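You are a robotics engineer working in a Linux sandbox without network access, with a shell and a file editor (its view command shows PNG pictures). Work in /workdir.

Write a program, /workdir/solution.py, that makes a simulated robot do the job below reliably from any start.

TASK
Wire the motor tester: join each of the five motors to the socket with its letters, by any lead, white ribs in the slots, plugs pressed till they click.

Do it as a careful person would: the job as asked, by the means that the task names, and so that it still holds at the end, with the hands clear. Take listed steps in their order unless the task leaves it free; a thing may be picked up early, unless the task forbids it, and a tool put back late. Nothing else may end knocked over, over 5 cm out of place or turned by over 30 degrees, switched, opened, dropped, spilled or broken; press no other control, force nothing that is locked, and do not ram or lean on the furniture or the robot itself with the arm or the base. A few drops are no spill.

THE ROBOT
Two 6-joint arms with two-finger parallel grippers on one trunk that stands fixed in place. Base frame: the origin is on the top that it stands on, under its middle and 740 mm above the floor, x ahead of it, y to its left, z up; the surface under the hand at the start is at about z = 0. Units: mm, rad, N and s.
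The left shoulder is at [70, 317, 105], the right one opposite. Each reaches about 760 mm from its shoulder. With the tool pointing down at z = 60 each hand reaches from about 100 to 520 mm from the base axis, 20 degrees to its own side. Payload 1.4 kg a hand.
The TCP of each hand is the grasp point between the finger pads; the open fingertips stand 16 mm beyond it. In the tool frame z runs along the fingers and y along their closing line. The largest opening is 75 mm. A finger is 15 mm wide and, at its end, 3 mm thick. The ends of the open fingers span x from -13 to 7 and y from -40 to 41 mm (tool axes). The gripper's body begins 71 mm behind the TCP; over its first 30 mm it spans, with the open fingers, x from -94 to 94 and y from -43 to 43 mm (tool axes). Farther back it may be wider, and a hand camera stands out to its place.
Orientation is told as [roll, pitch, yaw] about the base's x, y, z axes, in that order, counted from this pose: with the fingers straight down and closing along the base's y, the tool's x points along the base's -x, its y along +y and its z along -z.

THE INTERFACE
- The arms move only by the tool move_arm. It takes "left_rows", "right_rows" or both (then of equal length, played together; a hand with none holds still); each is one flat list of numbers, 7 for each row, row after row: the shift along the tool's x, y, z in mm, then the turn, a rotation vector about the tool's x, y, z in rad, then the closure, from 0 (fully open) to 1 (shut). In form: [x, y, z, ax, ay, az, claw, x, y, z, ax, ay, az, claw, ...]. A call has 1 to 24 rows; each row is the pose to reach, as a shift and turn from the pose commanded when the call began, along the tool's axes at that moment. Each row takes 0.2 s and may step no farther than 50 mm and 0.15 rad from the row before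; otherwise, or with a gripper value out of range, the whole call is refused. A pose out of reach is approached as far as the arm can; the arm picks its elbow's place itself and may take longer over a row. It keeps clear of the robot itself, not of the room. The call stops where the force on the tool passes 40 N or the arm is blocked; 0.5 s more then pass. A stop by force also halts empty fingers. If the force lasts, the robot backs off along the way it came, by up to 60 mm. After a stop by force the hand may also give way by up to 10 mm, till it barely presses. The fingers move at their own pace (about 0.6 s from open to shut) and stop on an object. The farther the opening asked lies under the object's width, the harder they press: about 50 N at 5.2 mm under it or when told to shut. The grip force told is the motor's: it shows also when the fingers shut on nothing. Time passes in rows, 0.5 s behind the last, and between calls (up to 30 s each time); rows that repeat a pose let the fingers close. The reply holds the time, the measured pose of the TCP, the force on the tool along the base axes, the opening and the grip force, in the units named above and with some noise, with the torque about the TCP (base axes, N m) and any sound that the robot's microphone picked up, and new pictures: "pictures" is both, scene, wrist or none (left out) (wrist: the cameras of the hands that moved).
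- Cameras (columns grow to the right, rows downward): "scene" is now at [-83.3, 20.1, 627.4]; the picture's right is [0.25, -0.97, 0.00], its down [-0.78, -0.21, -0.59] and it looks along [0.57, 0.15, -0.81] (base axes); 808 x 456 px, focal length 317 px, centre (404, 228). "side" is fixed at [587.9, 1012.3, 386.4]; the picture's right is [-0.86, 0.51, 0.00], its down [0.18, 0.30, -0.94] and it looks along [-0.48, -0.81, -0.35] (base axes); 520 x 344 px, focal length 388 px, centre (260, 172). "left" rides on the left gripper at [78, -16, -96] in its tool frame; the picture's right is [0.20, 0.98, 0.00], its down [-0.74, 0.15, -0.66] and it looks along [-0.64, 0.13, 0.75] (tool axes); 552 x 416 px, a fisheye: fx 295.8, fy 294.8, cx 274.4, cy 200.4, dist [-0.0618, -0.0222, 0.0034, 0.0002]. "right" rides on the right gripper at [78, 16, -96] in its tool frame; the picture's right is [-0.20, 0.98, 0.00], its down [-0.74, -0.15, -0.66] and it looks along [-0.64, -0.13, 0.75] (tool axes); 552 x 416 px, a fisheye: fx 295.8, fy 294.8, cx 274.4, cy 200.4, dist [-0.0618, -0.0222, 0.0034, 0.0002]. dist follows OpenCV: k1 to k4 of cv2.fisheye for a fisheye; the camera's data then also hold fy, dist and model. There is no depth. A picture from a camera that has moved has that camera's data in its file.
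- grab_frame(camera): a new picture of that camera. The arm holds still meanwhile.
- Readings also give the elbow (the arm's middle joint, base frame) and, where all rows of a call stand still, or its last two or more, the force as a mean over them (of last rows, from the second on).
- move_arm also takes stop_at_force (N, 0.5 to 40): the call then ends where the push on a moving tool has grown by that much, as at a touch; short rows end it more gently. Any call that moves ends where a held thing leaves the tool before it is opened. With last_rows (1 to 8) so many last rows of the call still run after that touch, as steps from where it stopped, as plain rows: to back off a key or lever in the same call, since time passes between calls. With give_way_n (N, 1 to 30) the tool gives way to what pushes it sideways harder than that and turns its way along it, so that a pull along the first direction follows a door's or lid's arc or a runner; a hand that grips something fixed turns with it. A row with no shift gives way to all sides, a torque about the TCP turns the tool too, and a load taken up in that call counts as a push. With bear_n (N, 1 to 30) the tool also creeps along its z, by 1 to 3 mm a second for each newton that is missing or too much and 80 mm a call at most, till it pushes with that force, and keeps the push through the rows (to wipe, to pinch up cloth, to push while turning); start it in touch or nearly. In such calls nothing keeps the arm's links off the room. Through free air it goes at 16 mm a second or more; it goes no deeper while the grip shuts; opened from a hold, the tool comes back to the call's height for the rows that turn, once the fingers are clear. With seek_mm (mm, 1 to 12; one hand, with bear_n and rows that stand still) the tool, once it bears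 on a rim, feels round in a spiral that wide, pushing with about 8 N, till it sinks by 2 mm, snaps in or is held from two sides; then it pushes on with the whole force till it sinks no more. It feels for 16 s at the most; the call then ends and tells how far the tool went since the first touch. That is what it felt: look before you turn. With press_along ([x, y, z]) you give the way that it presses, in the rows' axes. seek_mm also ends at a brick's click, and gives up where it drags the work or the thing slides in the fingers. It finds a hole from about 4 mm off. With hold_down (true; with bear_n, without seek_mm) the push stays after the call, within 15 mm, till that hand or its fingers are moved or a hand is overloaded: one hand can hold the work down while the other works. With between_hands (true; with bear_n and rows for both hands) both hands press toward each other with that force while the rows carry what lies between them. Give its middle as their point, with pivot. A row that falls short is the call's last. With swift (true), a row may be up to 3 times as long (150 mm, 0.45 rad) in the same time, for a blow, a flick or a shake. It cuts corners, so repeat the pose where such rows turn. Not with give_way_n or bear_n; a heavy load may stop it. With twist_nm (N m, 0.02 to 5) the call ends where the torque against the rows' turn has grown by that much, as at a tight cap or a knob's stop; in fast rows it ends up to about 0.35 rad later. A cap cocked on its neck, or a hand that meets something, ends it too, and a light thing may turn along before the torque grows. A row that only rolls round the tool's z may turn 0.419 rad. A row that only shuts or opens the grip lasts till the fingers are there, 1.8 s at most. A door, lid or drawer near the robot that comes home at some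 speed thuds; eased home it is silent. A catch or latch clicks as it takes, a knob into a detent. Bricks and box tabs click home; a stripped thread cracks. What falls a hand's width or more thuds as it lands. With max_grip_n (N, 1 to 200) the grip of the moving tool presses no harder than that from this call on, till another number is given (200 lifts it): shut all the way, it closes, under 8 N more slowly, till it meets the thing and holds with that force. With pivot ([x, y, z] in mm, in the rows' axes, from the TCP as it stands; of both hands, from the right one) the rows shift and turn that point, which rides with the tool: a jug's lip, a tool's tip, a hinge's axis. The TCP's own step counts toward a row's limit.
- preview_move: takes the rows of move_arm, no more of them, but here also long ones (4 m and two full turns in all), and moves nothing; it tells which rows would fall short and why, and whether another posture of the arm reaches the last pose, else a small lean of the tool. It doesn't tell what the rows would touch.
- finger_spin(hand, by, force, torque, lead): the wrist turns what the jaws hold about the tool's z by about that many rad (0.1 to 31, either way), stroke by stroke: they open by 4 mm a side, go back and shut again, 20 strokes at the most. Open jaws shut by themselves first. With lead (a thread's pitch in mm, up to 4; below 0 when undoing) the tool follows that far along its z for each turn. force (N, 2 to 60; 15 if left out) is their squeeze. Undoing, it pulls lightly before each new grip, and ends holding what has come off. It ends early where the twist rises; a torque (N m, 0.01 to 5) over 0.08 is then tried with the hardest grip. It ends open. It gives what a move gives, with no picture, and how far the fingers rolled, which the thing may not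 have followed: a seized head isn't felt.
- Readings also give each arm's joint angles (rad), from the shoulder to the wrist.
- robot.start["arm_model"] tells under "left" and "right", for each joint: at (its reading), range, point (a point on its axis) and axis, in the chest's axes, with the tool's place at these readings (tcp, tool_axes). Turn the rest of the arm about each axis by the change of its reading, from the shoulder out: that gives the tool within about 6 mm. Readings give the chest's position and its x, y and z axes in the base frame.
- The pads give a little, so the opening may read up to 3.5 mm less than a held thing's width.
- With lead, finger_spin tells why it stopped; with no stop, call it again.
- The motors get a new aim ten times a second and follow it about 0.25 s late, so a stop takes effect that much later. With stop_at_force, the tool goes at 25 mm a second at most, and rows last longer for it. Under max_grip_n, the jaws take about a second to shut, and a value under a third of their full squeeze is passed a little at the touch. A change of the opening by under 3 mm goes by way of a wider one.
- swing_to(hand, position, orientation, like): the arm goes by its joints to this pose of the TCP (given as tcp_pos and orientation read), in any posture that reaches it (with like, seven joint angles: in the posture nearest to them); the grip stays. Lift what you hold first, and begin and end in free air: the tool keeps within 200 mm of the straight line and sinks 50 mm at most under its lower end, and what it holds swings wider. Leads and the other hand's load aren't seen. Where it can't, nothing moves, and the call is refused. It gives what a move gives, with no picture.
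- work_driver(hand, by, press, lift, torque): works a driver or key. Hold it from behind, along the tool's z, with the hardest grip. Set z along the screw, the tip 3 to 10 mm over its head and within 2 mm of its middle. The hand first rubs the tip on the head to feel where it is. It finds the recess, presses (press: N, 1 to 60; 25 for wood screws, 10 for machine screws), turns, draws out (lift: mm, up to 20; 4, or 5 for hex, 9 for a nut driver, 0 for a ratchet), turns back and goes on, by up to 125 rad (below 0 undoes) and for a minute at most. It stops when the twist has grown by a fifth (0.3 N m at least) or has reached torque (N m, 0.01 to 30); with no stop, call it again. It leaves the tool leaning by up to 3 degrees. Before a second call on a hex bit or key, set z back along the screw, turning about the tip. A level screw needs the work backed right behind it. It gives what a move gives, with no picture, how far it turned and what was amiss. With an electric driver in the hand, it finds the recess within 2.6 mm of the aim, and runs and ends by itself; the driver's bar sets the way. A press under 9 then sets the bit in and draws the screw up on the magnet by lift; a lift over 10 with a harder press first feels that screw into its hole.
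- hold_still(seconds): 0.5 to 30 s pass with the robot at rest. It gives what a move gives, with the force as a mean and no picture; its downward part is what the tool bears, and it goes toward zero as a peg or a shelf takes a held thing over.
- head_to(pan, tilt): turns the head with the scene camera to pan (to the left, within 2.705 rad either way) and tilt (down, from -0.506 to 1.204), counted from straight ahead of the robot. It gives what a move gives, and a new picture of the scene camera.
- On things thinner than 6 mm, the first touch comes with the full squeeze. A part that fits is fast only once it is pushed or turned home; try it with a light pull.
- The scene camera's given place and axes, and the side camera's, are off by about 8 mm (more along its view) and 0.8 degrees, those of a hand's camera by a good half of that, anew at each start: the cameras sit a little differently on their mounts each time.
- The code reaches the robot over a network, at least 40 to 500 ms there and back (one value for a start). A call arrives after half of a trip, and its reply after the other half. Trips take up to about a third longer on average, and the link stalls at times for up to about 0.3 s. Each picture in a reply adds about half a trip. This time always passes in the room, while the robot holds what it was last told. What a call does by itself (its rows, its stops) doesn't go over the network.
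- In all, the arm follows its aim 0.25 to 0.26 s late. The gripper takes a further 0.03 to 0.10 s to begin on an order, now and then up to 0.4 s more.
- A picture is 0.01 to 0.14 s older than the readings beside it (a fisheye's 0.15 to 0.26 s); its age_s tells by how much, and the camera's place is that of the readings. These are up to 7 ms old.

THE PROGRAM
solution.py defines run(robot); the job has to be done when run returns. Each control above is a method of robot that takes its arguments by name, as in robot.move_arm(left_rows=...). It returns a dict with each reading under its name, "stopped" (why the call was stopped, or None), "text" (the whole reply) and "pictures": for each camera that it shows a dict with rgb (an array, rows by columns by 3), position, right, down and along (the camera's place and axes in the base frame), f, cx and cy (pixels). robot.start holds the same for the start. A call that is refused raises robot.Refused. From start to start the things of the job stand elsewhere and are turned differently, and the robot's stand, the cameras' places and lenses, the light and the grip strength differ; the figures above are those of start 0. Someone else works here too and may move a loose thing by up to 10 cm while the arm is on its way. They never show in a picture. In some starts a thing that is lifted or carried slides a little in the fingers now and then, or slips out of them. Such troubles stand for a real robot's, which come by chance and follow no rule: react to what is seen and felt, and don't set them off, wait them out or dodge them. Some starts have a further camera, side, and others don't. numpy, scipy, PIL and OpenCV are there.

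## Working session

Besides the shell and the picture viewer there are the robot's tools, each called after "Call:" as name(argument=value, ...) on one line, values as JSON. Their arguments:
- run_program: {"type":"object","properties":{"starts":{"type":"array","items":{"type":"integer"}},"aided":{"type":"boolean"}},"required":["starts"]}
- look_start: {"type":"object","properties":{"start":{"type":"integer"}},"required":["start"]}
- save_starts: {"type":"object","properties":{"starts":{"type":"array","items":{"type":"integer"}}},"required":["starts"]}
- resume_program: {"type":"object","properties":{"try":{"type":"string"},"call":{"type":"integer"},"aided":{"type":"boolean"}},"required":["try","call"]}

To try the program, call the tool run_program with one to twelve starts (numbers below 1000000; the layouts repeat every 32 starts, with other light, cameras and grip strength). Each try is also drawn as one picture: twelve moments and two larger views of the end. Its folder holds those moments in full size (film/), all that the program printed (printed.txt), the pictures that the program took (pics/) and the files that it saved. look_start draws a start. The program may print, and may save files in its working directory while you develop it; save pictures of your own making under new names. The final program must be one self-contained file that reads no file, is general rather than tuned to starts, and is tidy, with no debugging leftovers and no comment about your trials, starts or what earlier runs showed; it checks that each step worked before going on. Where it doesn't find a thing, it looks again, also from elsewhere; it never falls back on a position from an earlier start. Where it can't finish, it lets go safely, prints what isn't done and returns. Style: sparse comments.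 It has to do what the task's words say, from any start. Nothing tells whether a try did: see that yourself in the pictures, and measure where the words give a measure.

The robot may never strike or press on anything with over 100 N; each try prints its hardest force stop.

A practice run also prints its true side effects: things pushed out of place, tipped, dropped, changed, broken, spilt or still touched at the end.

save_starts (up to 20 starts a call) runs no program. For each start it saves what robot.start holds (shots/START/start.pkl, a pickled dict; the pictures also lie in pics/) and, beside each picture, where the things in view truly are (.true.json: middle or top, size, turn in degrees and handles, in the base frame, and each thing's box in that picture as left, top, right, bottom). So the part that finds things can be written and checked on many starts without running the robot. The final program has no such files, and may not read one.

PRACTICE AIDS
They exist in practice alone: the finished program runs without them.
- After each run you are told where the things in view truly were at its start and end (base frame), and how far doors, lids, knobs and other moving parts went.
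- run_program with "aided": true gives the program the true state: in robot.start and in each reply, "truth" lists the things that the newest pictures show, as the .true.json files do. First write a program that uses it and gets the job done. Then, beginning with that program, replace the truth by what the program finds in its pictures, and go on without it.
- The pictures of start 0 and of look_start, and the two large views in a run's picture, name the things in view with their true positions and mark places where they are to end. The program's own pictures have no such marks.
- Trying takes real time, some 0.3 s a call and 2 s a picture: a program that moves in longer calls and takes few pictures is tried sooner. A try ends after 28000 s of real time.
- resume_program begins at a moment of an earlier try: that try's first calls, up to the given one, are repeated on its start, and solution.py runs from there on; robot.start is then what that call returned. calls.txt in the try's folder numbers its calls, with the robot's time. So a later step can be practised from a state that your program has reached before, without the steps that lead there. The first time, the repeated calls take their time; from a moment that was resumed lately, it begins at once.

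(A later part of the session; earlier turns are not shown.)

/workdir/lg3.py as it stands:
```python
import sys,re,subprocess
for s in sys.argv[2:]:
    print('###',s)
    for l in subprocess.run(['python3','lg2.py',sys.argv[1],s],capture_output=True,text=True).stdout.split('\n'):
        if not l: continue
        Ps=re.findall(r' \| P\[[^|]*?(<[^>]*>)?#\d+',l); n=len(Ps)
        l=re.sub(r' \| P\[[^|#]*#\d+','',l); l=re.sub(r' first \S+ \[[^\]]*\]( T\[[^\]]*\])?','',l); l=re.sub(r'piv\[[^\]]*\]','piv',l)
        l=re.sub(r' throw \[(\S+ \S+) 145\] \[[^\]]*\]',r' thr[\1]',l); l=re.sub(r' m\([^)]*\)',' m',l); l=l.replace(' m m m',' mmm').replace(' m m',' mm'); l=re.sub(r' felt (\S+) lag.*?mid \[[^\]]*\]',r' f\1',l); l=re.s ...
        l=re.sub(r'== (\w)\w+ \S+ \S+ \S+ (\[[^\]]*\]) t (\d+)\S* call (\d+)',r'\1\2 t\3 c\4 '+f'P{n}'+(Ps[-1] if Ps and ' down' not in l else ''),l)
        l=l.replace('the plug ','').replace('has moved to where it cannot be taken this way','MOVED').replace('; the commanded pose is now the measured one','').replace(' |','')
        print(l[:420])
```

```bash
cd /workdir; ls runs | tail -15; wc -l src/*.py; python3 lg3.py 035 2 10 0 6 14 3 5 22 15 7 28 30 | sed 's/; the comm[^!]*//g; s/ pivg-\?[0-9]*//g; s/(T[-0-9,]*)//g; s/ n\.[0-9]*//g' | cut -c1-300
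```

```text
034_start14
034_start3
034_start5
035_start0
035_start10
035_start14
035_start15
035_start2
035_start22
035_start28
035_start3
035_start30
035_start5
035_start6
035_start7
    46 src/arm0.py
    33 src/base0.py
   181 src/board.py
    38 src/dbg.py
    40 src/exp0.py
    52 src/geo.py
     2 src/k0.py
   117 src/s0_geo.py
    85 src/s1_vis.py
   147 src/s2_board.py
   279 src/s3_plug.py
   299 src/s4_arm.py
   215 src/s5_plan.py
   634 src/s6_job.py
   104 src/vis.py
    22 src/x0.py
    53 src/x1.py
    26 src/x2.py
    11 src/x3.py
    41 src/x4.py
  2425 total
### 2
r[] t18 c6 P2 G0.73 s95r0 down[-0 0 1]s95<-72 221 6 y-29 t90> H17,11s95 F7 wall[-1 -1 1]0 t10> t5 t-1 H-3,20s10 F5 thr[-85 235] H-3,20s9 f.2 m l3.6 OK[-0 0 -12] rise3/0.84
r[m0] t77 c29 P3 G1.14 s80r1 down[-4 -3 0]s100<-24 251 8 y152 t89> H13,6s100r1 F7 + wall[-2 0 3]-89 t46> t-2 H-10,20s17r1 F7 wall[-4 2 -0]-88 t53> t-3 H-10,20s15r1 F6 f1.1 m m m l3.1 OK[-2 1 -11] rise5/0.81
r[m0 b1] t172 c65 P0 rise2/0.86 POP H-2,19s2 f-1.6 m l3.5 OK[1 1 -12] rise4/0.79
o[] t204 c79 P2 G0.42 s95r0 down[2 -3 1]s95<19 -232 6 y-155 t90> H19,10s95 F7 wall[-3 2 -4]180 t12> t2 H5,20s17 F4 thr[-85 -235] H5,21s19 f4.9 m m m l2.9 OK[-2 -1 -14] rise2/0.80
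o[m4] t272 c104 P3 G1.81 s75r3 down[1 -2 1]s75<-27 -229 9 y-70 t90>k-20 H16,13s75r3 F8 wall[-4 2 -4]-92 t25> t6 t4 t2 H-3,20s18r3 F5 f5.9 m l3.0 OK[-4 -1 -12] rise3/0.74
o[m4 b4] t351 c133 P0 rise3/0.84 POP H1,21s9 f-1.4 m m l3.7 OK[-1 0 -12] rise1/0.82
b[] t387 c149 P0 END seated 4 t 392.4
### 10
b[] t30 c9 P2 G0.0 s65r0 down[1 0 2]s65<7 247 6 y29 t90> H13,20s65 F7 wall[-3 -2 -2]0 t12> t6 t2 t0 H-3,20s5 F8 thr[-85 235] H-3,21s3 f2.2 m l4.3 OK[0 1 -11] rise4/0.82
b[m0] t99 c35 P3 G1.42 s70r1 down[0 0 2]s70<-26 237 8 y156 t88>k20 H14,16s70r1 F5 wall[-4 -2 2]-88 t25> t6 t2 H-6,20s15r1 F6 f3.8 m m l1.8 NO[1 -0 -2] H-8,24s16r1 f-.2 H-8,24s17r1 mS mS l1.3 NO[2 -1 -1] H-8,24s16r1 f.0 H-8,24s16r1 mS l3.8 OK[-1 -0 -11] rise2/0.82
b[m0 b1] t212 c80 P0 rise2/0.85 POP H-1,20s3 f-.1 m m l3.9 OK[1 1 -11] rise2/0.82
o[] t251 c96 P2 G0.42 s95r0 down[0 1 -0]s95<-84 -234 6 y176 t90> H15,9s95 F6 wall[-2 2 0]180 t13> t4 t2 H-0,20s10 F7 thr[-85 -235] H-0,20s8 f3.4 m m l4.1 OK[-1 0 -12] rise2/0.78
o[m4] t317 c120 P2<-24 -258 8 y-31 t90> END seated 3 t 340.2
### 0
r[] t29 c9 P2 G0.56 s100r0 down[0 1 1]s100<-68 234 6 y14 t90> H17,10s100 F6 wall[-1 -2 2]0 t8> t6 t3 t-0 H-3,20s5 F7 thr[-85 235] H-3,20s5 f.5 m m l3.3 OK[1 0 -10] rise0/0.73
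r[m0] t97 c36 P1 G0.92 s100r1 down[-2 -1 2]s100<-47 246 10 y-135 t80> stalled 22.3 !! the fingers closed to 22.4 mm
r[m0] t118 c47 P1 G1.58 s100r1 down[3 2 2]s100<-41 242 11 y-138 t77>k-10 short 10.440511226957902 stopped in row 2 (left hand): the held thing left the tool [-27.2 245.1 22.2] !! stopped in row 2 (left hand): the held thing left the tool
r[m0] t139 c57 P0 rise1/0.84 POP H-1,19s2 thr[-85 255] H-1,18s2 f-.9 m l2.2 OK[1 -0 -10] rise-0/0.76
r[m0] t176 c72 P3 G0.77 s85r1 down[-1 -1 1]s85<7 302 8 y124 t87> H14,10s85r1 F6 wall[-2 -2 4]-89 t18> t6 t3 t-0 H-7,21s6r1 F7 f-.1 m m l3.4 OK[-1 2 -10] rise2/0.78
r[m0 b1] t261 c102 P0 rise1/0.83 POP H-0,21s2 f-.2 m m m l3.6 OK[1 1 -10] rise0/0.76
o[] t300 c119 P2 G0.28 s85r0 down[0 -1 1]s85<83 -252 6 y172 t90> H17,14s85 F4 wall[-3 2 -2]-180 t13> t1 H-0,20s22 F3 thr[-85 -235] H-1,20s22 f4.4 m l3.4 OK[-2 1 -11] rise2/0.76
o[m4] t363 c142 P0 END seated 3 t 368.8
### 6
r[] t19 c6 P2 G0.42 s95r0 down[1 2 1]s95<-96 224 6 y-18 t90> H18,11s95 F6 wall[-2 -2 -1]0 t5> t7 t2 H0,21s1 F7 thr[-85 235] H0,21s0 f3.4 m l4.4 OK[0 0 -12] rise0/0.81
r[m0] t84 c30 P2 G0.89 s65r1 down[-3 0 10]s65<2 269 14 y-131 t83>k10 !! something is in the way of the hand
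r[m0] t108 c39 P1 G1.6 s90r1 down[-3 -2 12]s90<4 273 9 y-124 t90>k10 !! something is in the way of the hand
r[m0] t129 c47 P0 rise1/0.86 POP H-1,20s-1 thr[-85 255] H-0,18s0 f-.8 m m l3.4 OK[1 1 -12] rise0/0.81
r[m0] t173 c63 P3 G0.61 s70r1 down[-0 -1 -0]s70<-24 323 9 y166 t81> H12,13s70r1 F4 wall[-1 -2 1]-89 t25> t5 t1 H-8,20s14r1 F4 f1.3 m m l3.5 OK[-1 1 -12] rise1/0.80
r[m0 b1] t258 c90 P0 rise1/0.87 POP H-0,20s-1 f-.2 m l2.8 OK[1 0 -11] rise0/0.83
y[] t294 c104 P2 G0.42 s95r0 down[0 -0 1]s95<-127 -235 6 y-165 t90> H17,10s95 F8 wall[-1 2 -0]-180 t15> t2 H-4,20s7 F6 thr[-85 -235] H-3,20s7 f2.7 m m l3.7 OK[0 0 -11] rise4/0.81
y[m4] t362 c126 P0 END seated 3 t 366.9
### 14
b[] t18 c6 P3 G0.21 s80r0 down[-0 1 1]s80<2 230 6 y-18 t90> H15,14s80 F7 wall[-3 -1 1]0 t11> t4 t2 H-2,21s2 F7 thr[-85 235] H-1,21s5 f1.9 m l3.5 OK[-1 0 -11] rise2/0.84
b[m0] t86 c31 P3 G0.75 s90r1 down[0 -0 0]s100<-59 233 8 y163 t86> H13,6s100r2 F8 !! is held the wrong way lay [-70.6 273.4 17.4] [-.8 .6 -.2]
b[m0] t125 c44 P1 G0.68 s80r1 down[0 -0 0]s80<-73 274 10 y-115 t89> H14,12s80r2 F7 !! is held the wrong way lay [-9.1 308.4 17.1] [-.7 .7 .2]
b[m0] t155 c55 P0 rise1/0.85 POP H-2,18s-1 thr[-85 255] H-2,18s-1 f-.6 m m l3.7 OK[1 -0 -11] rise2/0.80
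b[m0] t197 c72 P1 G0.31 s85r0 down[0 0 1]s85<-114 264 8 y-114 t87> H16,14s85 F7 wall[-2 -1 0]0 t10> t7 t3 t-4 H-8,20s-7 F5 f-4.6 m m l3.8 OK[2 -0 -11] rise-0/0.81
b[m0 b1] t263 c99 P0 rise1/0.86 POP H4,19s-3 f2.1 m l3.7 OK[2 1 -11] rise-0/0.73
y[] t296 c114 P2 G0.43 s95r0 down[-1 0 -0]s95<-81 -273 6 y180 t90> H16,9s95 F4 wall[-2 1 -0]180 t18> t4 t-0 H-4,20s16 F5 thr[-35 -235] H-3,20s19 f1.2 m m l3.5 OK[-2 -0 -12] rise0/0.80
y[m4] t360 c137 P0 END seated 3 t 365.3
### 3
b[] t16 c6 P2 G0.54 s100r0 down[0 1 1]s100<-76 216 6 y-4 t90> H17,9s100 F7 wall[-2 -2 -1]0 t16> t2 H-4,20s11 F5 thr[-85 235] H-3,20s11 f3.0 m m l3.6 OK[-0 -0 -11] rise2/0.82
b[m0] t75 c30 P3 G1.22 s70r1 down[-1 0 1]s75<-22 245 8 y-132 t90>k20 H14,15s75r1 F4 wall[-3 -1 2]-90 t13> t-2 H-6,20s7r1 F8 f-1.4 m l4.3 OK[-2 2 -11] rise0/0.78
b[m0 b1] t147 c58 P0 rise1/0.84 POP H4,20s4 f-.2 m l3.4 OK[0 0 -11] rise0/0.76
y[] t178 c73 P2 G0.77 s95r0 down[-1 -1 1]s95<-142 -227 6 y172 t90> H16,11s95 F4 wall[-2 2 -2]-180 t18> t3 t0 H-5,20s19 F5 thr[-45 -235] H-5,20s18 f1.5 m m l4.0 OK[-1 1 -11] rise1/0.81
y[m4] t239 c98 P3 G1.25 s100r3 down[-1 -0 1]s95<26 -301 8 y-16 t90>k-10 H15,10s95r3 F7 wall[-1 2 0]-92 t25> t-1 H-8,20s16r3 F5 f-1.2 m l3.8 OK[-1 0 -11] rise1/0.76
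y[m4 b4] t316 c125 P0 rise2/0.86 POP H-2,19s2 f-1.5 m l2.9 OK[1 0 -11] rise0/0.74
r[] t344 c138 P0 END seated 4 t 349.2
### 5
b[] t31 c9 P2 G0.14 s75r0 down[-0 -0 2]s75<-24 229 6 y2 t90> H14,18s75 F7 wall[-3 -3 1]0 t7> t4 t2 H-2,21s0 F8 thr[-85 235] H-2,21s-2 f1.8 m l3.5 OK[1 -0 -11] rise1/0.78
b[m0] t98 c34 P3 G1.0 s100r1 down[0 0 2]s70<-1 284 8 y-157 t90>k10 H12,17s70r1 F7 wall[-1 -1 -2]-89 t27> t4 t-1 H-7,20s5r1 F6 f-.8 m l2.4 OK[-2 2 -12] rise2/0.83
b[m0 b1] t180 c62 P0 rise-1/0.90 POP H-2,19s0 f.1 m l3.9 OK[1 1 -10] rise0/0.86
o[] t213 c77 P2 G0.35 s90r0 down[1 -1 1]s90<13 -226 6 y-177 t90> H16,12s90 F5 wall[-2 2 2]180 t12> t2 t-0 H-4,20s7 F6 thr[-85 -235] H-2,20s10 f.1 m m l3.6 OK[-0 0 -11] rise1/0.80
o[m4] t280 c102 P3 G1.47 s70r3 down[-0 1 2]s70<-19 -247 9 y-65 t90>k-20 H15,17s70r3 F8 wall[-3 2 -1]-91 t23> t3 t1 H-5,20s15r3 F6 f3.8 m l2.9 OK[-1 -0 -13] rise3/0.79
o[m4 b4] t356 c130 P0 rise0/0.84 POP H-1,19s2 f-.2 m l3.5 OK[1 -0 -11] rise-0/0.78
r[] t388 c143 P0 END seated 4 t 393.7
### 22
b[] t19 c6 P2 G0.14 s75r0 down[-1 -0 4]s75<10 233 6 y8 t90> H13,18s75 F6 wall[-1 -2 3]0 t10> t4 t0 H-4,20s5 F7 thr[-85 235] H-4,20s3 f.8 m m l3.4 OK[0 0 -11] rise3/0.79
b[m0] t97 c32 P3 G1.14 s80r1 down[0 0 4]s65<-21 236 8 y-123 t90>k20 H15,18s65r1 F5 wall[-4 -2 -1]-89 t22> t5 t2 H-4,20s19r1 F6 f5.5 m m l2.1 OK[-3 1 -13] rise2/0.82
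b[m0 b1] t182 c60 P0 rise2/0.83 POP H-3,18s0 f-.0 m m l2.7 OK[2 0 -12] rise2/0.77
y[] t225 c76 P2 G0.42 s95r0 down[0 -0 2]s95<-89 -234 6 y165 t90> H16,12s95 F6 wall[-2 2 -3]-180 t15> t2 H-3,20s8 F6 thr[-85 -235] H-3,20s5 f3.1 m m m l3.5 OK[0 0 -11] rise4/0.79
y[m4] t300 c101 P3 G0.47 s70r3 down[-0 -0 -1]s70<0 -313 9 y50 t82> H12,12s70r3 F9 wall[-4 2 -3]-92 t43> t-1 H-6,20s2r3 m0.68 F5#48 f-.1 m l2.3 NO[-2 2 -8] H-8,20s7r3 f.7 m l2.8 NO[-3 1 -9] H-10,20s27r3 !! has turned in the fingers lay [-121.4 -222.9 42.7] [-.8 -.5 .4]
y[m4] t427 c140 P0 END seated 3 t 432.2
### 15
b[] t23 c7 P2 G0.48 s90r0 down[-0 0 1]s90<-49 227 6 y-1 t90> H16,12s90 F8 wall[-2 -1 -2]0 t16> t0 H-6,20s15 F5 thr[-85 235] H-5,20s15 f1.5 m l2.8 OK[-0 -1 -10] rise1/0.80
b[m0] t82 c30 P1 G1.76 s100r1 down[-4 -6 12]s80<-18 261 17 y-121 t86>k10 !! something is in the way of the hand
b[m0] t101 c39 P1 G0.81 s65r1 down[-0 -3 13]s75<-19 264 16 y-122 t85>k20 !! something is in the way of the hand
b[m0] t121 c47 P0 rise0/0.85 POP H-1,19s-1 thr[-85 255] H-1,19s0 f-.1 m l3.0 OK[1 -0 -10] rise-0/0.79
b[m0] t157 c63 P2 G1.04 s95r1 down[-0 -0 0]s100<-56 245 8 y154 t86> H16,7s100r1 F18 wall[-3 -3 -3]-89 t32> t-4 H-9,21s5r1 F5 f-2.7 m l4.1 NO[-3 4 -10] H-7,19s6r1 f-.7 m m l3.8 NO[-2 2 -8] H-11,20s30r3 !! has turned in the fingers lay [-123.4 240.2 40.2] [-.7 .6 .4]
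b[m0] t252 c99 P1<-82 224 8 y162 t75> G5.0 s-65r2 unusable !! lies badly
b[m0] t257 c100 P0 rise1/0.83 POP H-1,20s0 thr[-85 255] H1,19s-2 f2.4 m l3.7 OK[0 0 -11] rise-1/0.75
b[m0] t293 c115 P3<-38 267 9 y124 t90> G6.33 s85r2 unusable !! lies badly
b[m0] t310 c119 P0 rise0/0.87 POP H-2,19s0 thr[-30 280] H-1,18s0 f-.0 m l4.4 OK[1 -0 -11] rise1/0.76
b[m0] t348 c134 P0 END seated 1 t 353.4
### 7
### 28
b[] t18 c6 P2 G0.25 s80r0 down[-1 -0 1]s80<9 222 6 y-3 t90> H15,15s80 F6 wall[-2 -2 -0]0 t10> t4 t1 H-3,21s6 F8 thr[-85 235] H-3,21s3 f2.5 m l2.9 OK[0 -0 -11] rise2/0.84
b[m0] t82 c30 P1 G2.22 s100r1 down[-1 -1 3]s85<-13 231 10 y-109 t90>k20 H13,15s85r1 F7 wall[-0 -2 4]-90 t26> t4 t-0 H-9,20s14r1 F5 f-.3 m l1.4 NO[1 -0 -1] H-9,21s15r1 f-.4 H-8,20s14r1 mS mS mS l.6 NO[4 -1 -1] H-8,20s15r1 f.3 H-8,20s16r1 mS l1.6 NO[-0 -1 -2] H-8,21s16r1 f-.8 H-8,20s16r1 mS l.5 NO[-3 
b[m0 b1] t206 c86 P0 rise1/0.87 POP H2,18s-1 f.8 m m l3.8 OK[1 1 -11] rise1/0.83
o[] t243 c100 P2 G0.14 s75r0 down[-0 0 2]s75<-2 -259 6 y150 t90> H13,17s75 F5 wall[-2 2 1]180 t15> t-0 H-3,20s14 F6 thr[-85 -235] H-3,20s14 f1.3 m l3.3 OK[1 1 -11] rise4/0.80
o[m4] t308 c124 P3 G1.72 s70r3 down[-0 1 1]s70<-21 -244 9 y-65 t90>k-20 H12,16s70r3 F4 wall[-1 2 -1]-91 t23> t-2 H-8,20s19r3 F5 f-.3 m m l3.7 OK[0 0 -11] rise3/0.77
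o[m4 b4] t387 c152 P0 rise3/0.83 POP H0,20s5 f-1.1 m l2.9 OK[0 0 -11] rise2/0.80
r[] t420 c167 P0 END seated 4 t 425.8
### 30
b[] t17 c6 P2 G0.1 s65r0 down[0 -2 3]s65<-39 236 6 y22 t90> H10,20s65 F6 wall[-2 -2 -1]0 t14> t6 t2 H-4,20s0 F7 thr[-85 235] H-4,20s-2 f2.4 m l3.5 OK[1 1 -11] rise0/0.76
b[m0] t81 c31 P3 G1.04 s100r3 down[-2 0 0]s100<-5 271 9 y175 t83> H17,7s100r3 F4 wall[-3 6 2]-89 t35> t3 t3 t0 H3,19s20r3 F8 f5.1 m l3.3 NO[-3 -2 -10] H-0,25s26r3 !! has turned in the fingers lay [-113.9 213.2 39.8] [-.7 .6 .4]
b[m0] t178 c65 P1<-16 199 9 y133 t90> G5.82 s-85r2 unusable !! lies badly
b[m0] t182 c66 P0 rise0/0.84 POP H-1,19s0 thr[-85 255] H-1,19s0 m0.69#25 f-.3 m l3.9 OK[1 0 -11] rise2/0.80
b[m0] t222 c83 P3<-19 236 6 y67 t90> G5.41 s-90r0 unusable !! lies badly
b[m0] t241 c87 P0 rise1/0.83 POP H-1,19s1 m0.65#33 thr[-85 255] H-0,19s-3 f-.1 m l4.4 OK[1 1 -11] rise4/0.61
b[m0] t286 c105 P3<-122 241 6 y122 t90> G6.16 s90r2 unusable !! lies badly
b[m0] t306 c109 P0 rise3/0.67 POP H-0,20s1 thr[-30 280] H-1,20s0 f1.0 m m l4.1 OK[1 1 -11] rise2/0.67
b[m0] t352 c126 P0 END seated 1 t 357.2
```

```bash
cd /workdir; cat src/s6_job.py
```

```text
# ---------------------------------------------------------------- the job
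LIGHT_GRIP, FIRM_GRIP = 5, 40
CLEAR_HEIGHT = 195.0
ATTEMPTS = 14
SURVEY = [((-45, 80, 150), 180), ((-45, -100, 150), 160), ((-70, -260, 140), 130), ((-70, 260, 140), 215), ((-20, 0, 130), 180)]
SEARCH = [((-10, 270, 150), 270), ((-10, -270, 150), 90), ((-110, 300, 150), 200), ((-110, -300, 150), 140), ((-45, 0, 190), 180),
          ((90, 110, 190), 200), ((90, -110, 190), 160), ((-150, 200, 150), 270), ((-150, -200, 150), 90)]
THROWS = [(-85, 235, 0), (-85, 255, 70), (-85, 255, -70), (-30, 280, 0), (-120, 225, 0)]
SWEEPS = np.array([[0, 1.0, 0], [0, -1, 0], [0.9, 0, 0], [-0.9, 0, 0]])
LANDING = np.array([-60.0, 225, 8])
END_SOCKETS = {1: ('motor', 0), -1: ('motor', 4)}


class Failed(Exception):
    """A step did not work; the plug has to be looked for again."""


class Awkward(Failed):
    """The loose plug can't be taken as it lies."""


class Wiring:
    def __init__(self, robot):
        self.robot, self.marks = robot, landmarks({})
        self.seated, self.sightings, self.bench = {}, {colour: [] for colour in HUES}, None
        self.laid, self.throws, self.hold, self.carried = [], dict.fromkeys(HUES, 0), None, None
        self.arm = Arm(robot, self.find_tester())
        self.plan = Planner(self.arm, self.seated)
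        self.calibrate()

    # ---- seeing
    def find_tester(self):
        picture, (pan, tilt) = self.robot.start['pictures']['scene'], self.robot.start['head pan, tilt']
        best = search_board(picture, self.marks)
        for turn in (0.25, 0.5, -0.2):
            if best[0] > 0.7:
                break
            best = max(best, search_board(self.robot.head_to(pan=pan + turn, tilt=tilt)['pictures']['scene'], self.marks),
                       key=lambda b: b[0])
        if best[0] < 0.35:
            raise Failed('the tester is not in sight')
        return best[1]

    def visit(self, place, angle, **options):
        G = self.arm.eased(pose(leaning(heading(rad(angle)), 0), place))
        self.arm.travel(G, CLEAR_HEIGHT if self.seated else 145, look=True, **options)

    def calibrate(self):
        """Look over the tester and the leads; fit the camera's mount and the arm's errors, and read the letters."""
        arm, c, shots, fixes = self.arm, self.arm.calibration, [], []
        for place, angle in SURVEY:
            self.visit(place, angle, width=30)
            shots.append((arm.q, arm.picture))
        colours = [b for b in (bench_colour(p['rgb']) for _, p in shots) if b is not None]
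        self.bench = np.median(colours, 0)
        X, share = fit_fingers(arm.picture, np.max([p['rgb'] for _, p in shots], 0), inv(c.mount), arm.width, self.bench)
        if share > 0.5:
            c.first_mount = c.mount = inv(X)
        dbg('fingers', share, c.mount[:3, 3], self.bench)
        for k in [0, 1, 4, 2, 3] + list(range(5, 5 + len(SEARCH))):
            if k >= len(shots):
                self.visit(*SEARCH[(k - 1) % len(SEARCH)])
                shots.append((arm.q, arm.picture))
            q, picture = shots[k]
            reach, doubt = (30, (15, 0.07)) if len(fixes) < 2 else (12, (6, 0.03))
            fix = track_board(picture, inv(c.tool(q) @ c.mount), self.marks, reach, doubt)
            dbg('  cal', k, fix and fix[2], fix and untwist(inv(c.tool(q) @ c.mount) @ inv(fix[0])) * [1, 1, 1, 57, 57, 57])
            if fix and fix[2] >= 6:
                c.add(q, *fix[:2])
                fixes.append((picture, fix[0]))
            self.names = read_names(fixes) if k >= 3 and k != 4 and len(fixes) >= 3 else None
            if self.names:
                break
        else:
            raise Failed("the tester's letters can't be read")
        self.marks = landmarks(self.names)
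        for q, picture in shots:
            self.note(View(picture, c.tool(q) @ c.mount, self.bench, finger_hulls(picture, inv(c.mount), arm.width)))

    def sockets_of(self, colour):
        return [s for s, c in self.seated.items() if c == colour]

    def anchor(self, colour):
        return next((SOCKETS[s] for s in self.sockets_of(colour)), None)

    def note(self, view):
        """Remember where loose plugs show in this view, and forget the places that it shows empty."""
        eye = view.C[:3, 3]
        for colour, places in self.sightings.items():
            taken = view.pixels(np.array([seated_pose(s)[:3, 3] + 5 * UP for s in self.sockets_of(colour)]).reshape(-1, 3))
            if len(taken) == 2:
                places.clear()
                continue
            found = [p for p in view.patches(colour) if abs(p[0]) < 300 and abs(p[1]) < 440 and p[1] > self.arm.foot[1] - 490
                     and not (norm(taken - view.pixels(p), axis=1) < 14 * view.cam['f'] / norm(p - eye)).any()]
            kept = [o for o in places if all(norm(o - p) > 24 for p in found) and not (view.shows(o) and norm(o - eye) < 330)]
            places[:] = found + kept

    def view(self, held=False, touching=False):
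        """The last picture, placed by the tester where that shows; with the tool's pose by the same reckoning."""
        arm, c = self.arm, self.arm.calibration
        C = arm.tool @ c.mount
        fix = track_board(arm.picture, inv(C), self.marks, 4, (1.5, 0.008)) or track_board(arm.picture, inv(C), self.marks, 9, (4, 0.02))
        dbg('   fix', fix and fix[2], fix and untwist(inv(C) @ inv(fix[0])) * [1, 1, 1, 57, 57, 57], 'call', ncall())
        if fix and fix[2] >= 4 and not touching:
            c.add(arm.q, *fix[:2])
        self.seen_tool = inv(fix[0]) @ inv(c.mount) if fix else arm.tool
        if not touching:
            self.correction = arm.tool @ inv(self.seen_tool)
        view = View(arm.picture, arm.tool @ c.mount, self.bench, finger_hulls(arm.picture, inv(c.mount), arm.width))
        if not held:
            self.note(view)
        return view

    def see_hold(self, colour, guesses):
        """How the plug sits in the fingers in the last picture."""
        arm = self.arm
        if not 10 < arm.width < 17.5:
            raise Failed(f'the fingers stand {arm.width} mm apart')
        mount = arm.calibration.mount
        view = View(arm.picture, mount, self.bench, finger_hulls(arm.picture, inv(mount), arm.width, (-1,)))
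        hold, match = fit_hold(view, colour, guesses)
        if match < 0.6:
            wider = fit_hold(view, colour, guesses[0].nearby((0, -7, 7), (0, -0.4, 0.4, 0.8)))
            hold, match = wider if wider[1] > match + 0.12 else (hold if match > 0.45 else guesses[0], match)
        dbg('  held', hold.middle, round(deg(hold.swing)), hold.roll, round(match, 2), 'w', arm.width, arm.reply['left_finger_force'], truth(self, colour), true_hold(self, colour))
        snap(view, hold.pose, f'held {match:.2f}', self, colour)
        if match < 0.2:
            raise Failed('no plug shows between the fingers')
        self.hold, self.carried = hold, colour
        return hold

    def examine(self, colour, p):
        """(pose, views) of the loose plugs of this colour about p, from close by and from more sides till the rib shows."""
        arm, views, guesses = self.arm, [], []
        outward = np.sign(p[1]) if p[0] > -60 else np.sign(arm.foot[1] - p[1])
        towards = first = unit([-1, 0.3 * outward, 0]) if p[0] > -60 else unit(arm.foot - p * [1, 1, 0])
        if self.sockets_of(colour) and abs(p[1]) > 140:
            outward = -np.sign(p[1])
            towards = first = unit([-0.3, -outward, 0])
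        for look in range(3):
            G = self.plan.lookout(p, towards)
            if G is None:
                break
            near = norm((G - arm.tool)[:2, 3]) < 60 and G[:3, 0] @ arm.tool[:3, 0] > 0.85 or not self.seated
            arm.travel(G, max(G[2, 3] + 30, 120) if near else CLEAR_HEIGHT, width=70, look=True)
            self.sightings[colour] = [o for o in self.sightings[colour] if norm(o - p) > 30]
            before = list(self.sightings[colour])
            view = self.view()
            spots = [o for o in self.sightings[colour] if not any(o is b for b in before) and norm(o - p) < (45 if views else 130)]
            spots = sorted(spots, key=lambda o: norm(o - p))[:1 if views else 2]
            if not spots and not views:
                dbg('  nothing at', p, truth(self, colour))
                break
            views = [view] + views if spots else views
            found = [identify_plug(views, colour, guess_plug(view, colour, o) + guesses) for o in spots]
            for f in found:  # dbg
                P, m = f[0]  # dbg
                dbg('  plug', P[:3, 3], 'nose', P[:3, 2], 'rib', P[:3, 0], round(m, 2), [round(v.rib_evidence(colour, P), 2) for v in views], truth(self, colour)); snap(view, P, f'plug{look} {m:.2f}', self, colour)
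            sure = [(f[0][0], views) for f in found if plain_to_see(views, colour, f)]
            if sure:
                return sure
            if found:
                P, match = found[0][0]
                p, guesses = P[:3, 3], distinct_axes(found[0])
            if match < 0.3:
                break
            if look == 2 and match > 0.5:
                return [(P, views)]
            if match < 0.6:
                views, guesses = views[1:], []
            towards = rot([0, 0, -outward * rad((70, -70, 0)[look])]) @ first
            if views and abs(P[2, 0]) < 0.8 and all(unit(v.C[:3, 3] - p) @ P[:3, 0] < 0.3 for v in views):
                towards = unit(P[:3, 0] * [1, 1, 0])
        self.sightings[colour] = [o for o in self.sightings[colour] if norm(o - p) > 30]
        return []

    def find(self, colour, anchor):
        """Loose plugs of this colour: first where they were last seen, then anywhere."""
        centre = anchor if anchor is not None else np.mean(self.sightings[colour] or [np.zeros(3)], 0)
        for place in [None] + sorted(SEARCH, key=lambda s: norm((s[0] - centre)[:2])):
            if place:
                self.visit(*place, width=70)
                self.view()
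            for _ in range(3):
                likely = [p for p in self.sightings[colour] if anchor is None or norm(p - anchor) < 380]
                found = likely and self.examine(colour, likely[0])
                if found:
                    return found
        raise Failed(f'no loose {colour} plug is in sight')

    def rise(self, view, socket):
        """How far (mm) the plug in this socket stands above its seat, and how well it matches."""
        P, colour = seated_pose(socket), self.seated[socket]
        fits = [fit_plug([view], colour, lambda x: shifted(P, x + start * UP), np.zeros(3), lambda x: x * [2, 2, 0.05]) + (start,)
                for start in (0, 5)]
        x, match, start = max(fits, key=lambda f: f[1])
        dbg('  rise', socket, x + start * UP, round(match, 2), truth(self, colour)); snap(view, shifted(P, x + start * UP), f'seat {match:.2f}', self, colour)
        return x[2] + start, match

    # ---- handling
    def follow_plug(self, colour, P, afloat):
        """The pose, in the last picture, of the plug that was at P."""
        view = self.view()
        spots = [o for o in view.patches(colour) if norm(o - P[:3, 3]) < 30]

        def best(starts):
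            return max((refit_plug([view], colour, S, (0.05, 0.05, 0.05, 10, 10, 14), 2.0, afloat=afloat) for S in starts),
                       key=lambda f: f[1])
        Q, match = best([P] + [slid(view, pose(P[:3, :3], o), P[2, 3]) for o in spots])
        if match < 0.8 and spots:
            turned = [pose(P[:3, :3] @ rot(sign * 0.35 * e), spots[0]) for e in np.eye(3) for sign in (1, -1)]
            Q, match = max((Q, match + 0.03), best(slid(view, S, P[2, 3] - 2) for S in turned), key=lambda f: f[1])
        dbg('  near', Q[:3, 3], Q[:3, 2], Q[:3, 0], round(match, 2), 'gap', round(height_over_support(Q), 1), truth(self, colour))
        snap(view, Q, f'near {match:.2f}', self, colour)
        if match < 0.45:
            raise Failed('the plug is not where it was')
        return Q

    def pick(self, colour, P, views, grasp):
        """Take the plug lightly, looking again on the way down, for the hand may push its lead."""
        arm, gap = self.arm, height_over_support(P)
        afloat = gap if gap > 4 and len(views) > 1 else 0.0
        heights, planned = [36, 12], P
        for look in range(6):
            _, G, hold, skew = grasp
            same = self.plan.grasp_pose(P, hold.swing, hold.roll, skew)
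            if same and norm(untwist(inv(planned) @ P) * np.repeat([1, 30], 3)) < 5:
                G, hold, _ = same
            else:
                planned, grasp = P, self.plan.grasp(P, hold.roll, SWINGS[SWINGS * hold.swing >= 0], arm.tool)
                if grasp is None or grasp.tool[:3, 0] @ arm.tool[:3, 0] < 0.7:
                    raise Failed('the plug has moved to where it cannot be taken this way')
                _, G, hold, skew = grasp
            if not heights:
                break
            above = shifted(G, heights.pop(0) * way_out(G))
            if look == 0:
                arm.travel(above, max(above[2, 3] + 35, arm.tool[2, 3]), width=40, look=True)
            else:
                arm.go([above], step=10, width=32, look=True)
            Q = self.follow_plug(colour, P, afloat)
            if not heights and look < 3 and norm(apply(Q, [0, 0, -14]) - apply(P, [0, 0, -14])) > 4:
                heights = [8]
            P = Q
        self.sightings[colour].insert(0, P[:3, 3])
        low = shifted(G, -1.0 * UP)
        arm.go([low], step=5, width=32 if skew else 28, free=False)
        arm.settle(low, 1.8, free=False)
        dbg('  down', (arm.tool - G)[:3, 3], hold.middle, round(deg(hold.swing)), 'axis', G[:3, 2], arm.reply['left_contact_force'], truth(self, colour))
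        dbg('  skew', round(deg(skew)))
        if norm((arm.tool - G)[:3, 3]) > 6:
            raise Failed('something is in the way of the hand')
        arm.grip(0, max_grip_n=LIGHT_GRIP)
        if arm.width > 17.5:
            dbg('  stalled', arm.width)
            arm.go([shifted(arm.tool, 1.5 * UP)], free=False)
            arm.grip(0)
        if not 10 < arm.width < 17.5:
            raise Failed(f'the fingers closed to {arm.width} mm')
        G = arm.tool
        middle = apply(inv(pose(rot(-skew * UP) @ G[:3, :3], G[:3, 3])), P[:3, 3])
        arm.go([arm.eased(shifted(G, 35 * UP))], step=12, look=True)
        self.sightings[colour] = [o for o in self.sightings[colour] if norm(o - P[:3, 3]) > 24]
        roll = hold.roll
        if not -1.8 < arm.width + 0.5 - hold.width < 1.8 + 10 * abs(skew):
            turned = {(roll + k) % 4: rolled(P, k * np.pi / 2) for k in (-1, 1)}
            roll = max(turned, key=lambda r: sum(v.rib_evidence(colour, turned[r]) for v in views)
                       + 0.5 * (G @ Hold(middle, hold.swing, r).pose)[:3, 0] @ P[:3, 0])
        return self.see_hold(colour, Hold(middle, hold.swing, roll).nearby())

    def stand_up(self, colour, hold, swings, side):
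        """Turn the lightly held plug against the end motor on this side until it has one of these swings."""
< truncated lines 274-346 >
...; whether it clicked."""
        arm, clicks = self.arm, self.arm.clicks
        arm.go(poses, step=4, forces=np.outer(forces, -UP), rest=1)
        if arm.clicks == clicks:
            arm.go(poses[-1:], step=4, forces=[-21 * UP], rest=1)
        return arm.clicks > clicks

    def measure(self, colour, swings, touching=False):
        """Find the tester and the held plug in the last picture. The plug's distance from the camera is kept as it was."""
        eye, hold = self.arm.calibration.mount[:3, 3], self.hold
        self.view(True, touching)
        seen = self.see_hold(colour, hold.nearby((0,), (0, -0.2, 0.2)) + hold.nearby((-4, 4)))
        self.hold = seen.at_range(eye, norm(hold.nose - eye))
        if min(abs(seen.swing - s) for s in swings) > rad(10):
            raise Failed('the plug has turned in the fingers')

    def nose_at(self, p, swings):
        """The tool pose that has the plug upright with its nose at p, as the last picture placed the tester."""
        hold = self.hold
        R = SOCKET_AXES @ Hold(hold.middle, np.clip(hold.swing, min(swings), max(swings)), hold.roll).pose[:3, :3].T
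        return self.correction @ pose(R, p - R @ hold.nose)

    def feel_rim(self, colour, rim, swings):
        """Rest the nose on the socket's wall. That tells its distance from the camera, which pictures tell poorly."""
        arm = self.arm
        wall = rim + ([5.8, 0, 0] if self.hold.roll % 2 else [0, 8, 0])
        low = self.nose_at(wall - 6 * UP, swings)
        arm.go([shifted(low, 14 * UP), low], step=[10, 4], free=False, look=True)
        if (arm.tool - low)[2, 3] < 2:
            arm.sink(4, look=True)
        self.measure(colour, swings, touching=True)
        eye = arm.calibration.mount[:3, 3]
        start, nose = apply(self.seen_tool, [eye, self.hold.nose])
        excess = (rim[2] - 0.6 - nose[2]) / unit(nose - start)[2]
        self.hold = self.hold.at_range(eye, norm(self.hold.nose - eye) + np.clip(excess, -8, 8))
        dbg('  felt', round(excess, 1), 'lag', (arm.tool - low)[:3, 3], 'nose', apply(self.seen_tool, self.hold.nose) - wall, 'mid', apply(self.seen_tool, self.hold.middle) - rim, truth(self, colour))

    def centre(self, colour, rim, swings, sweep):
        """Bring the nose just over the socket; gives its height. A sweep across the rim pushes off a lead that lies there."""
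        arm, lag = self.arm, None
        if sweep is not None:
            start, end = (self.nose_at(rim + d * sweep + 1.5 * UP, swings) for d in (-23, 14))
            arm.go([shifted(arm.tool, 10 * UP), shifted(start, 10 * UP), start], step=[10, 12, 5])
            arm.settle(start, 1.0)
            arm.go([end], step=6, free=False)
        for _ in range(4):
            if sweep is None:
                lag = arm.creep(self.nose_at(rim + 3 * UP, swings), lag)
            else:
                arm.go([self.nose_at(rim + 2 * UP, swings)], step=5, look=True)
            self.measure(colour, swings)
            miss = apply(self.seen_tool, self.hold.nose) - rim
            dbg('  miss', miss, sweep)
            if norm(miss[:2]) < 1.2 and miss[2] > (0.5 if sweep is None else -3):
                break
        return miss[2]

    def press_in(self, colour, socket, swings, presses):
        """Centre the held plug over the socket, let it in gently, and press; whether it clicked."""
        arm, rim, sweeps, sweep = self.arm, SOCKETS[socket], list(SWEEPS), None
        arm.grip(0, max_grip_n=FIRM_GRIP)
        self.correction = np.eye(4)
        hover = self.nose_at(rim + 16 * UP, swings)
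        if self.sockets_of(colour):
            arm.travel(hover, CLEAR_HEIGHT, look=True)
        else:
            self.trail(colour, hover)
        while presses:
            self.measure(colour, swings)
            self.feel_rim(colour, rim, swings)
            arm.sink(self.centre(colour, rim, swings, sweep) + 7, rest=1)
            depth = rim[2] - apply(inv(self.correction) @ arm.tool, self.hold.nose)[2]
            dbg('  light', round(depth, 1), arm.reply['left_contact_force'])
            if depth > 2.0 and self.press([self.nose_at(rim - d * UP, swings) for d in (7, 10)], [8, 15]):
                dbg('  pressed', True, apply(inv(self.correction) @ arm.tool, self.hold.nose) - rim, arm.reply['left_contact_force'], truth(self, colour))
                self.seated[socket] = colour
                self.release(socket)
                return True
            dbg('  pressed', False, apply(inv(self.correction) @ arm.tool, self.hold.nose) - rim, arm.reply['left_contact_force'], truth(self, colour))
            arm.go([arm.tool, self.nose_at(rim + 4 * UP, swings), self.nose_at(rim + 16 * UP, swings)], step=8, look=True)
            sweep = sweeps.pop(0) if depth <= 2.0 and sweeps else None
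            presses -= sweep is None
        return False

    def release(self, socket):
        self.arm.go([self.arm.tool], forces=[-3 * UP], step=8)
        self.arm.pops += self.rise(self.let_go(), socket)[1] < 0.25

    def take_hold(self, socket, swing):
        """Grip the plug that stands in this socket; the fingers come in from behind, under the arch of its lead."""
        arm, hold = self.arm, Hold.by_tail(swing, 0)
        G = seated_pose(socket) @ inv(hold.pose)
        arm.travel(arm.eased(shifted(G, [12, 0, 26])), CLEAR_HEIGHT, width=34, look=True)
        if self.rise(self.view(), socket)[1] < 0.25:
            del self.seated[socket]
            raise Failed('the plug is no longer in its socket')
        G = self.correction @ G
        arm.go([shifted(G, 18 * UP), G], step=8, width=28)
        arm.settle(G, 1.5)
        hold = Hold(apply(inv(arm.tool) @ self.correction, seated_pose(socket)[:3, 3]), swing, 0)
        arm.grip(0, max_grip_n=FIRM_GRIP)
        if not 13.5 < arm.width < 17.5:
            raise Failed(f'the fingers closed to {arm.width} mm')
        return hold

    def pull(self, socket, swings=()):
        """Draw the plug out of this socket, held with one of these swings if that can be."""
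        arm, colour, here = self.arm, self.seated[socket], self.plan.swings(socket, 0)
        if not here:
            raise Failed('the socket is out of reach')
        hold = self.take_hold(socket, middle_swing([s for s in here if swings and fits(s, swings)] or here))
        G, pops = arm.tool, arm.pops
        del self.seated[socket]
        self.hold, self.carried = hold, colour
        try:
            arm.go([shifted(G, 3 * UP), shifted(G, 14 * UP), shifted(G, 35 * UP)], step=[6, 6, 12], forces=[12 * UP, 6 * UP, 0 * UP], look=True)
        finally:
            if arm.pops == pops and arm.width < 10:
                self.seated[socket] = colour
            arm.pops = max(pops, arm.pops - 1)
        eye = arm.calibration.mount[:3, 3]
        self.hold = self.see_hold(colour, hold.nearby()).at_range(eye, norm(hold.nose - eye))

    def move(self, socket, target):
        colour, swings = self.seated[socket], self.plan.swings(target, 0)
        if not swings:
            raise Failed('the socket is out of reach')
        self.pull(socket, swings)
        if not self.press_in(colour, target, swings, 4):
            raise Failed('the plug does not click')

    def press_home(self, socket):
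        """Press a seated plug down again; whether it had come loose."""
        self.take_hold(socket, middle_swing(self.plan.swings(socket, 0) or [0]))
        clicks = self.arm.clicks
        self.arm.go([shifted(self.arm.tool, -3 * UP)], step=3, forces=[-16 * UP], rest=2)
        self.release(socket)
        return self.arm.clicks > clicks

    def twisted(self, colour, P, side):
        """Whether, with this plug in the end socket on that side, the lead's other plug would hang over the tester."""
        others = [o - P[:3, 3] for o in self.sightings[colour] if 25 < norm(o - P[:3, 3]) < 150]
        return bool(others) and min(others, key=norm) @ P[:3, 1] * side < 0

    def plug_in(self, colour, socket):
        """Seat a loose plug of this colour in the socket."""
        anchor = self.anchor(colour)
        found, side = self.find(colour, anchor), np.sign(SOCKETS[socket][1]) * (anchor is None)
        if all(self.twisted(colour, P, side) for P, _ in found):
            P = found[0][0]
            found += self.examine(colour, min((o for o in self.sightings[colour] if norm(o - P[:3, 3]) > 25), key=lambda o: norm(o - P[:3, 3])))
        options = [(self.plan.choose(P, socket), P, views) for P, views in found]
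        options = [(grasp.cost + 1.5 * self.twisted(colour, P, side), grasp, P, views) for grasp, P, views in options if grasp]
        if not options:
            raise Awkward('the plug is out of reach')
        cost, grasp, P, views = min(options, key=lambda o: o[0])
        dbg('  grasp', round(cost, 2), round(deg(grasp.hold.swing)), grasp.hold.roll, cost < 5)
        if anchor is not None and cost > 2.8 + 0.4 * self.throws[colour]:
            raise Awkward('the plug lies badly')
        self.plan.tried.append(grasp.tool)
        hold = self.pick(colour, P, views, grasp)
        self.plan.tried.pop()
        swings = self.plan.swings(socket, hold.roll)
        if swings:
            hold = self.stand_up(colour, hold, swings, np.sign((SOCKETS[socket] if anchor is None else anchor)[1]) or 1)
        if not swings or not fits(hold.swing, swings):
            raise Failed('the plug is held the wrong way')
        if self.press_in(colour, socket, swings, 2 if hold.roll % 2 else 3):
            return
        for _ in range(2 * (hold.roll % 2)):  # the rib is under a finger, and may be on the other side
            hold = self.hold = Hold(self.hold.middle, self.hold.swing, (self.hold.roll + 2) % 4)
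            swings = self.plan.swings(socket, hold.roll)
            if swings and fits(hold.swing, swings) and self.press_in(colour, socket, swings, 2):
                return
        raise Failed('the plug does not click')

    def recover(self):
        """Put down what is in the hand, and get clear."""
        try:
            if self.hold and 10 < self.arm.width < 17.5:
                return self.lay_down()
        except (Failed, Blocked):
            pass
        try:
            self.let_go()
        except Blocked:
            pass

    def review(self):
        """Look at all plugs that are in, and find those that were heard to come loose: they are out, or need pressing."""
        arm, seen = self.arm, {}
        loose, arm.pops = arm.pops, 0
        for y in (100, 0, -100):
            self.visit((-20, y, 185), 180, width=70)
            view = self.view()
            for socket in self.seated:
                if abs(SOCKETS[socket][1] - y) < 80:
                    seen[socket] = max(seen.get(socket, (0, 0)), self.rise(view, socket), key=lambda f: f[1])
        for socket in sorted(seen, key=lambda s: (seen[s][1] > 0.25, -seen[s][0])):
            if seen[socket][1] < 0.25:
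                del self.seated[socket]
                loose -= 1
            elif loose > 0:
                loose -= self.press_home(socket)

    def join(self, colour, motor, box, side):
        """Take the next step toward joining the motor to the box.

        The first plug waits in the motor at the end of the row, for only there does the second come to lie in the open.
        """
        held = self.sockets_of(colour)
        if any(self.seated.get(s, colour) != colour for s in (motor, box)):
            raise Failed('another lead is in the way')
        end = motor if motor in END_SOCKETS.values() else END_SOCKETS[side]
        if len(held) == 2:
            self.move(*(s for s in held if s not in (motor, box)), *(s for s in (motor, box) if s not in held))
        elif held and self.setbacks < 2:
            self.plug_in(colour, motor if box in held else box)
            if held == [motor]:
                self.press_home(motor)
        elif self.seated.get(end, colour) != colour:
            self.pull(end)
            self.lay_down()
            return
        elif held:
            self.setbacks = 0
            self.move(held[0], end)
        else:
            self.plug_in(colour, end)
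        self.setbacks = 0

    def assign(self):
        """(colour, motor, box, side) for each motor: the inner ones first, with the leads that lie where room is needed."""
        for place in sorted(SEARCH, key=lambda s: s[0][0]):
            if all(self.sightings.values()):
                break
            self.visit(*place)
            self.view()
        places = {colour: np.array(seen[:2] or [np.zeros(3)]) for colour, seen in self.sightings.items()}
        dbg({c: np.round(s).tolist() for c, s in self.sightings.items()}, 'foot', self.arm.foot)
        pairs = [[s for s in SOCKETS if self.names[s] == name] for name in NAMES]
        jobs = []
        for motor, box in sorted(pairs, key=lambda p: (p[0] in END_SOCKETS.values(), abs(SOCKETS[p[1]][1]), SOCKETS[p[1]][1])):
            side = int(np.sign(SOCKETS[motor if motor in END_SOCKETS.values() else box][1])) or 1
            colour = min(places, key=lambda c: norm(places[c] - LANDING * [1, side, 1], axis=1).min())
            del places[colour]
            jobs.append((colour, motor, box, side))
        return jobs

    def wire(self):
        """Join all motors; gives the letters of those that are not joined."""
        jobs, self.setbacks, reviewed = self.assign(), 0, False
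        failures = {job: 0 for job in jobs}
        while True:
            left = [job for job in jobs if set(self.sockets_of(job[0])) != set(job[1:3])]
            job = next((job for job in left if failures[job] < ATTEMPTS), None)
            dbg('==', job, self.sockets_of(job and job[0]), 't', self.arm.reply['clock'], 'call', ncall())
            if not job and reviewed and not self.arm.pops or sum(failures.values()) > 4 * ATTEMPTS:
                return [self.names[job[1]] for job in left]
            try:
                reviewed = not job or self.arm.pops > 0
                if reviewed:
                    self.review()
                else:
                    self.join(*job)
            except (Failed, Blocked) as trouble:
                job = job or jobs[-1]
                # print(f'{self.names[job[1]]}, {job[0]} lead: {trouble}')  # restore
                dbg('  !!', trouble)
                failures[job] += 1
                self.setbacks += 1 + isinstance(trouble, Awkward)
                if not isinstance(trouble, Awkward):
                    self.recover()

    def park(self):
        self.arm.travel(self.arm.eased(pose(leaning([-1, -1], 0), (-40, 290, 240))), 240)


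def run(robot):
    try:
        job = Wiring(robot)
    except (Failed, Blocked) as trouble:
        return print('Nothing is wired:', trouble)
    try:  # dbg
        print('open', job.wire())
        job.park()
    except TimeUp: pass  # dbg
    except Exception: import traceback; dbg(traceback.format_exc()); print('CRASH')  # dbg
    finish(job)  # dbg
```

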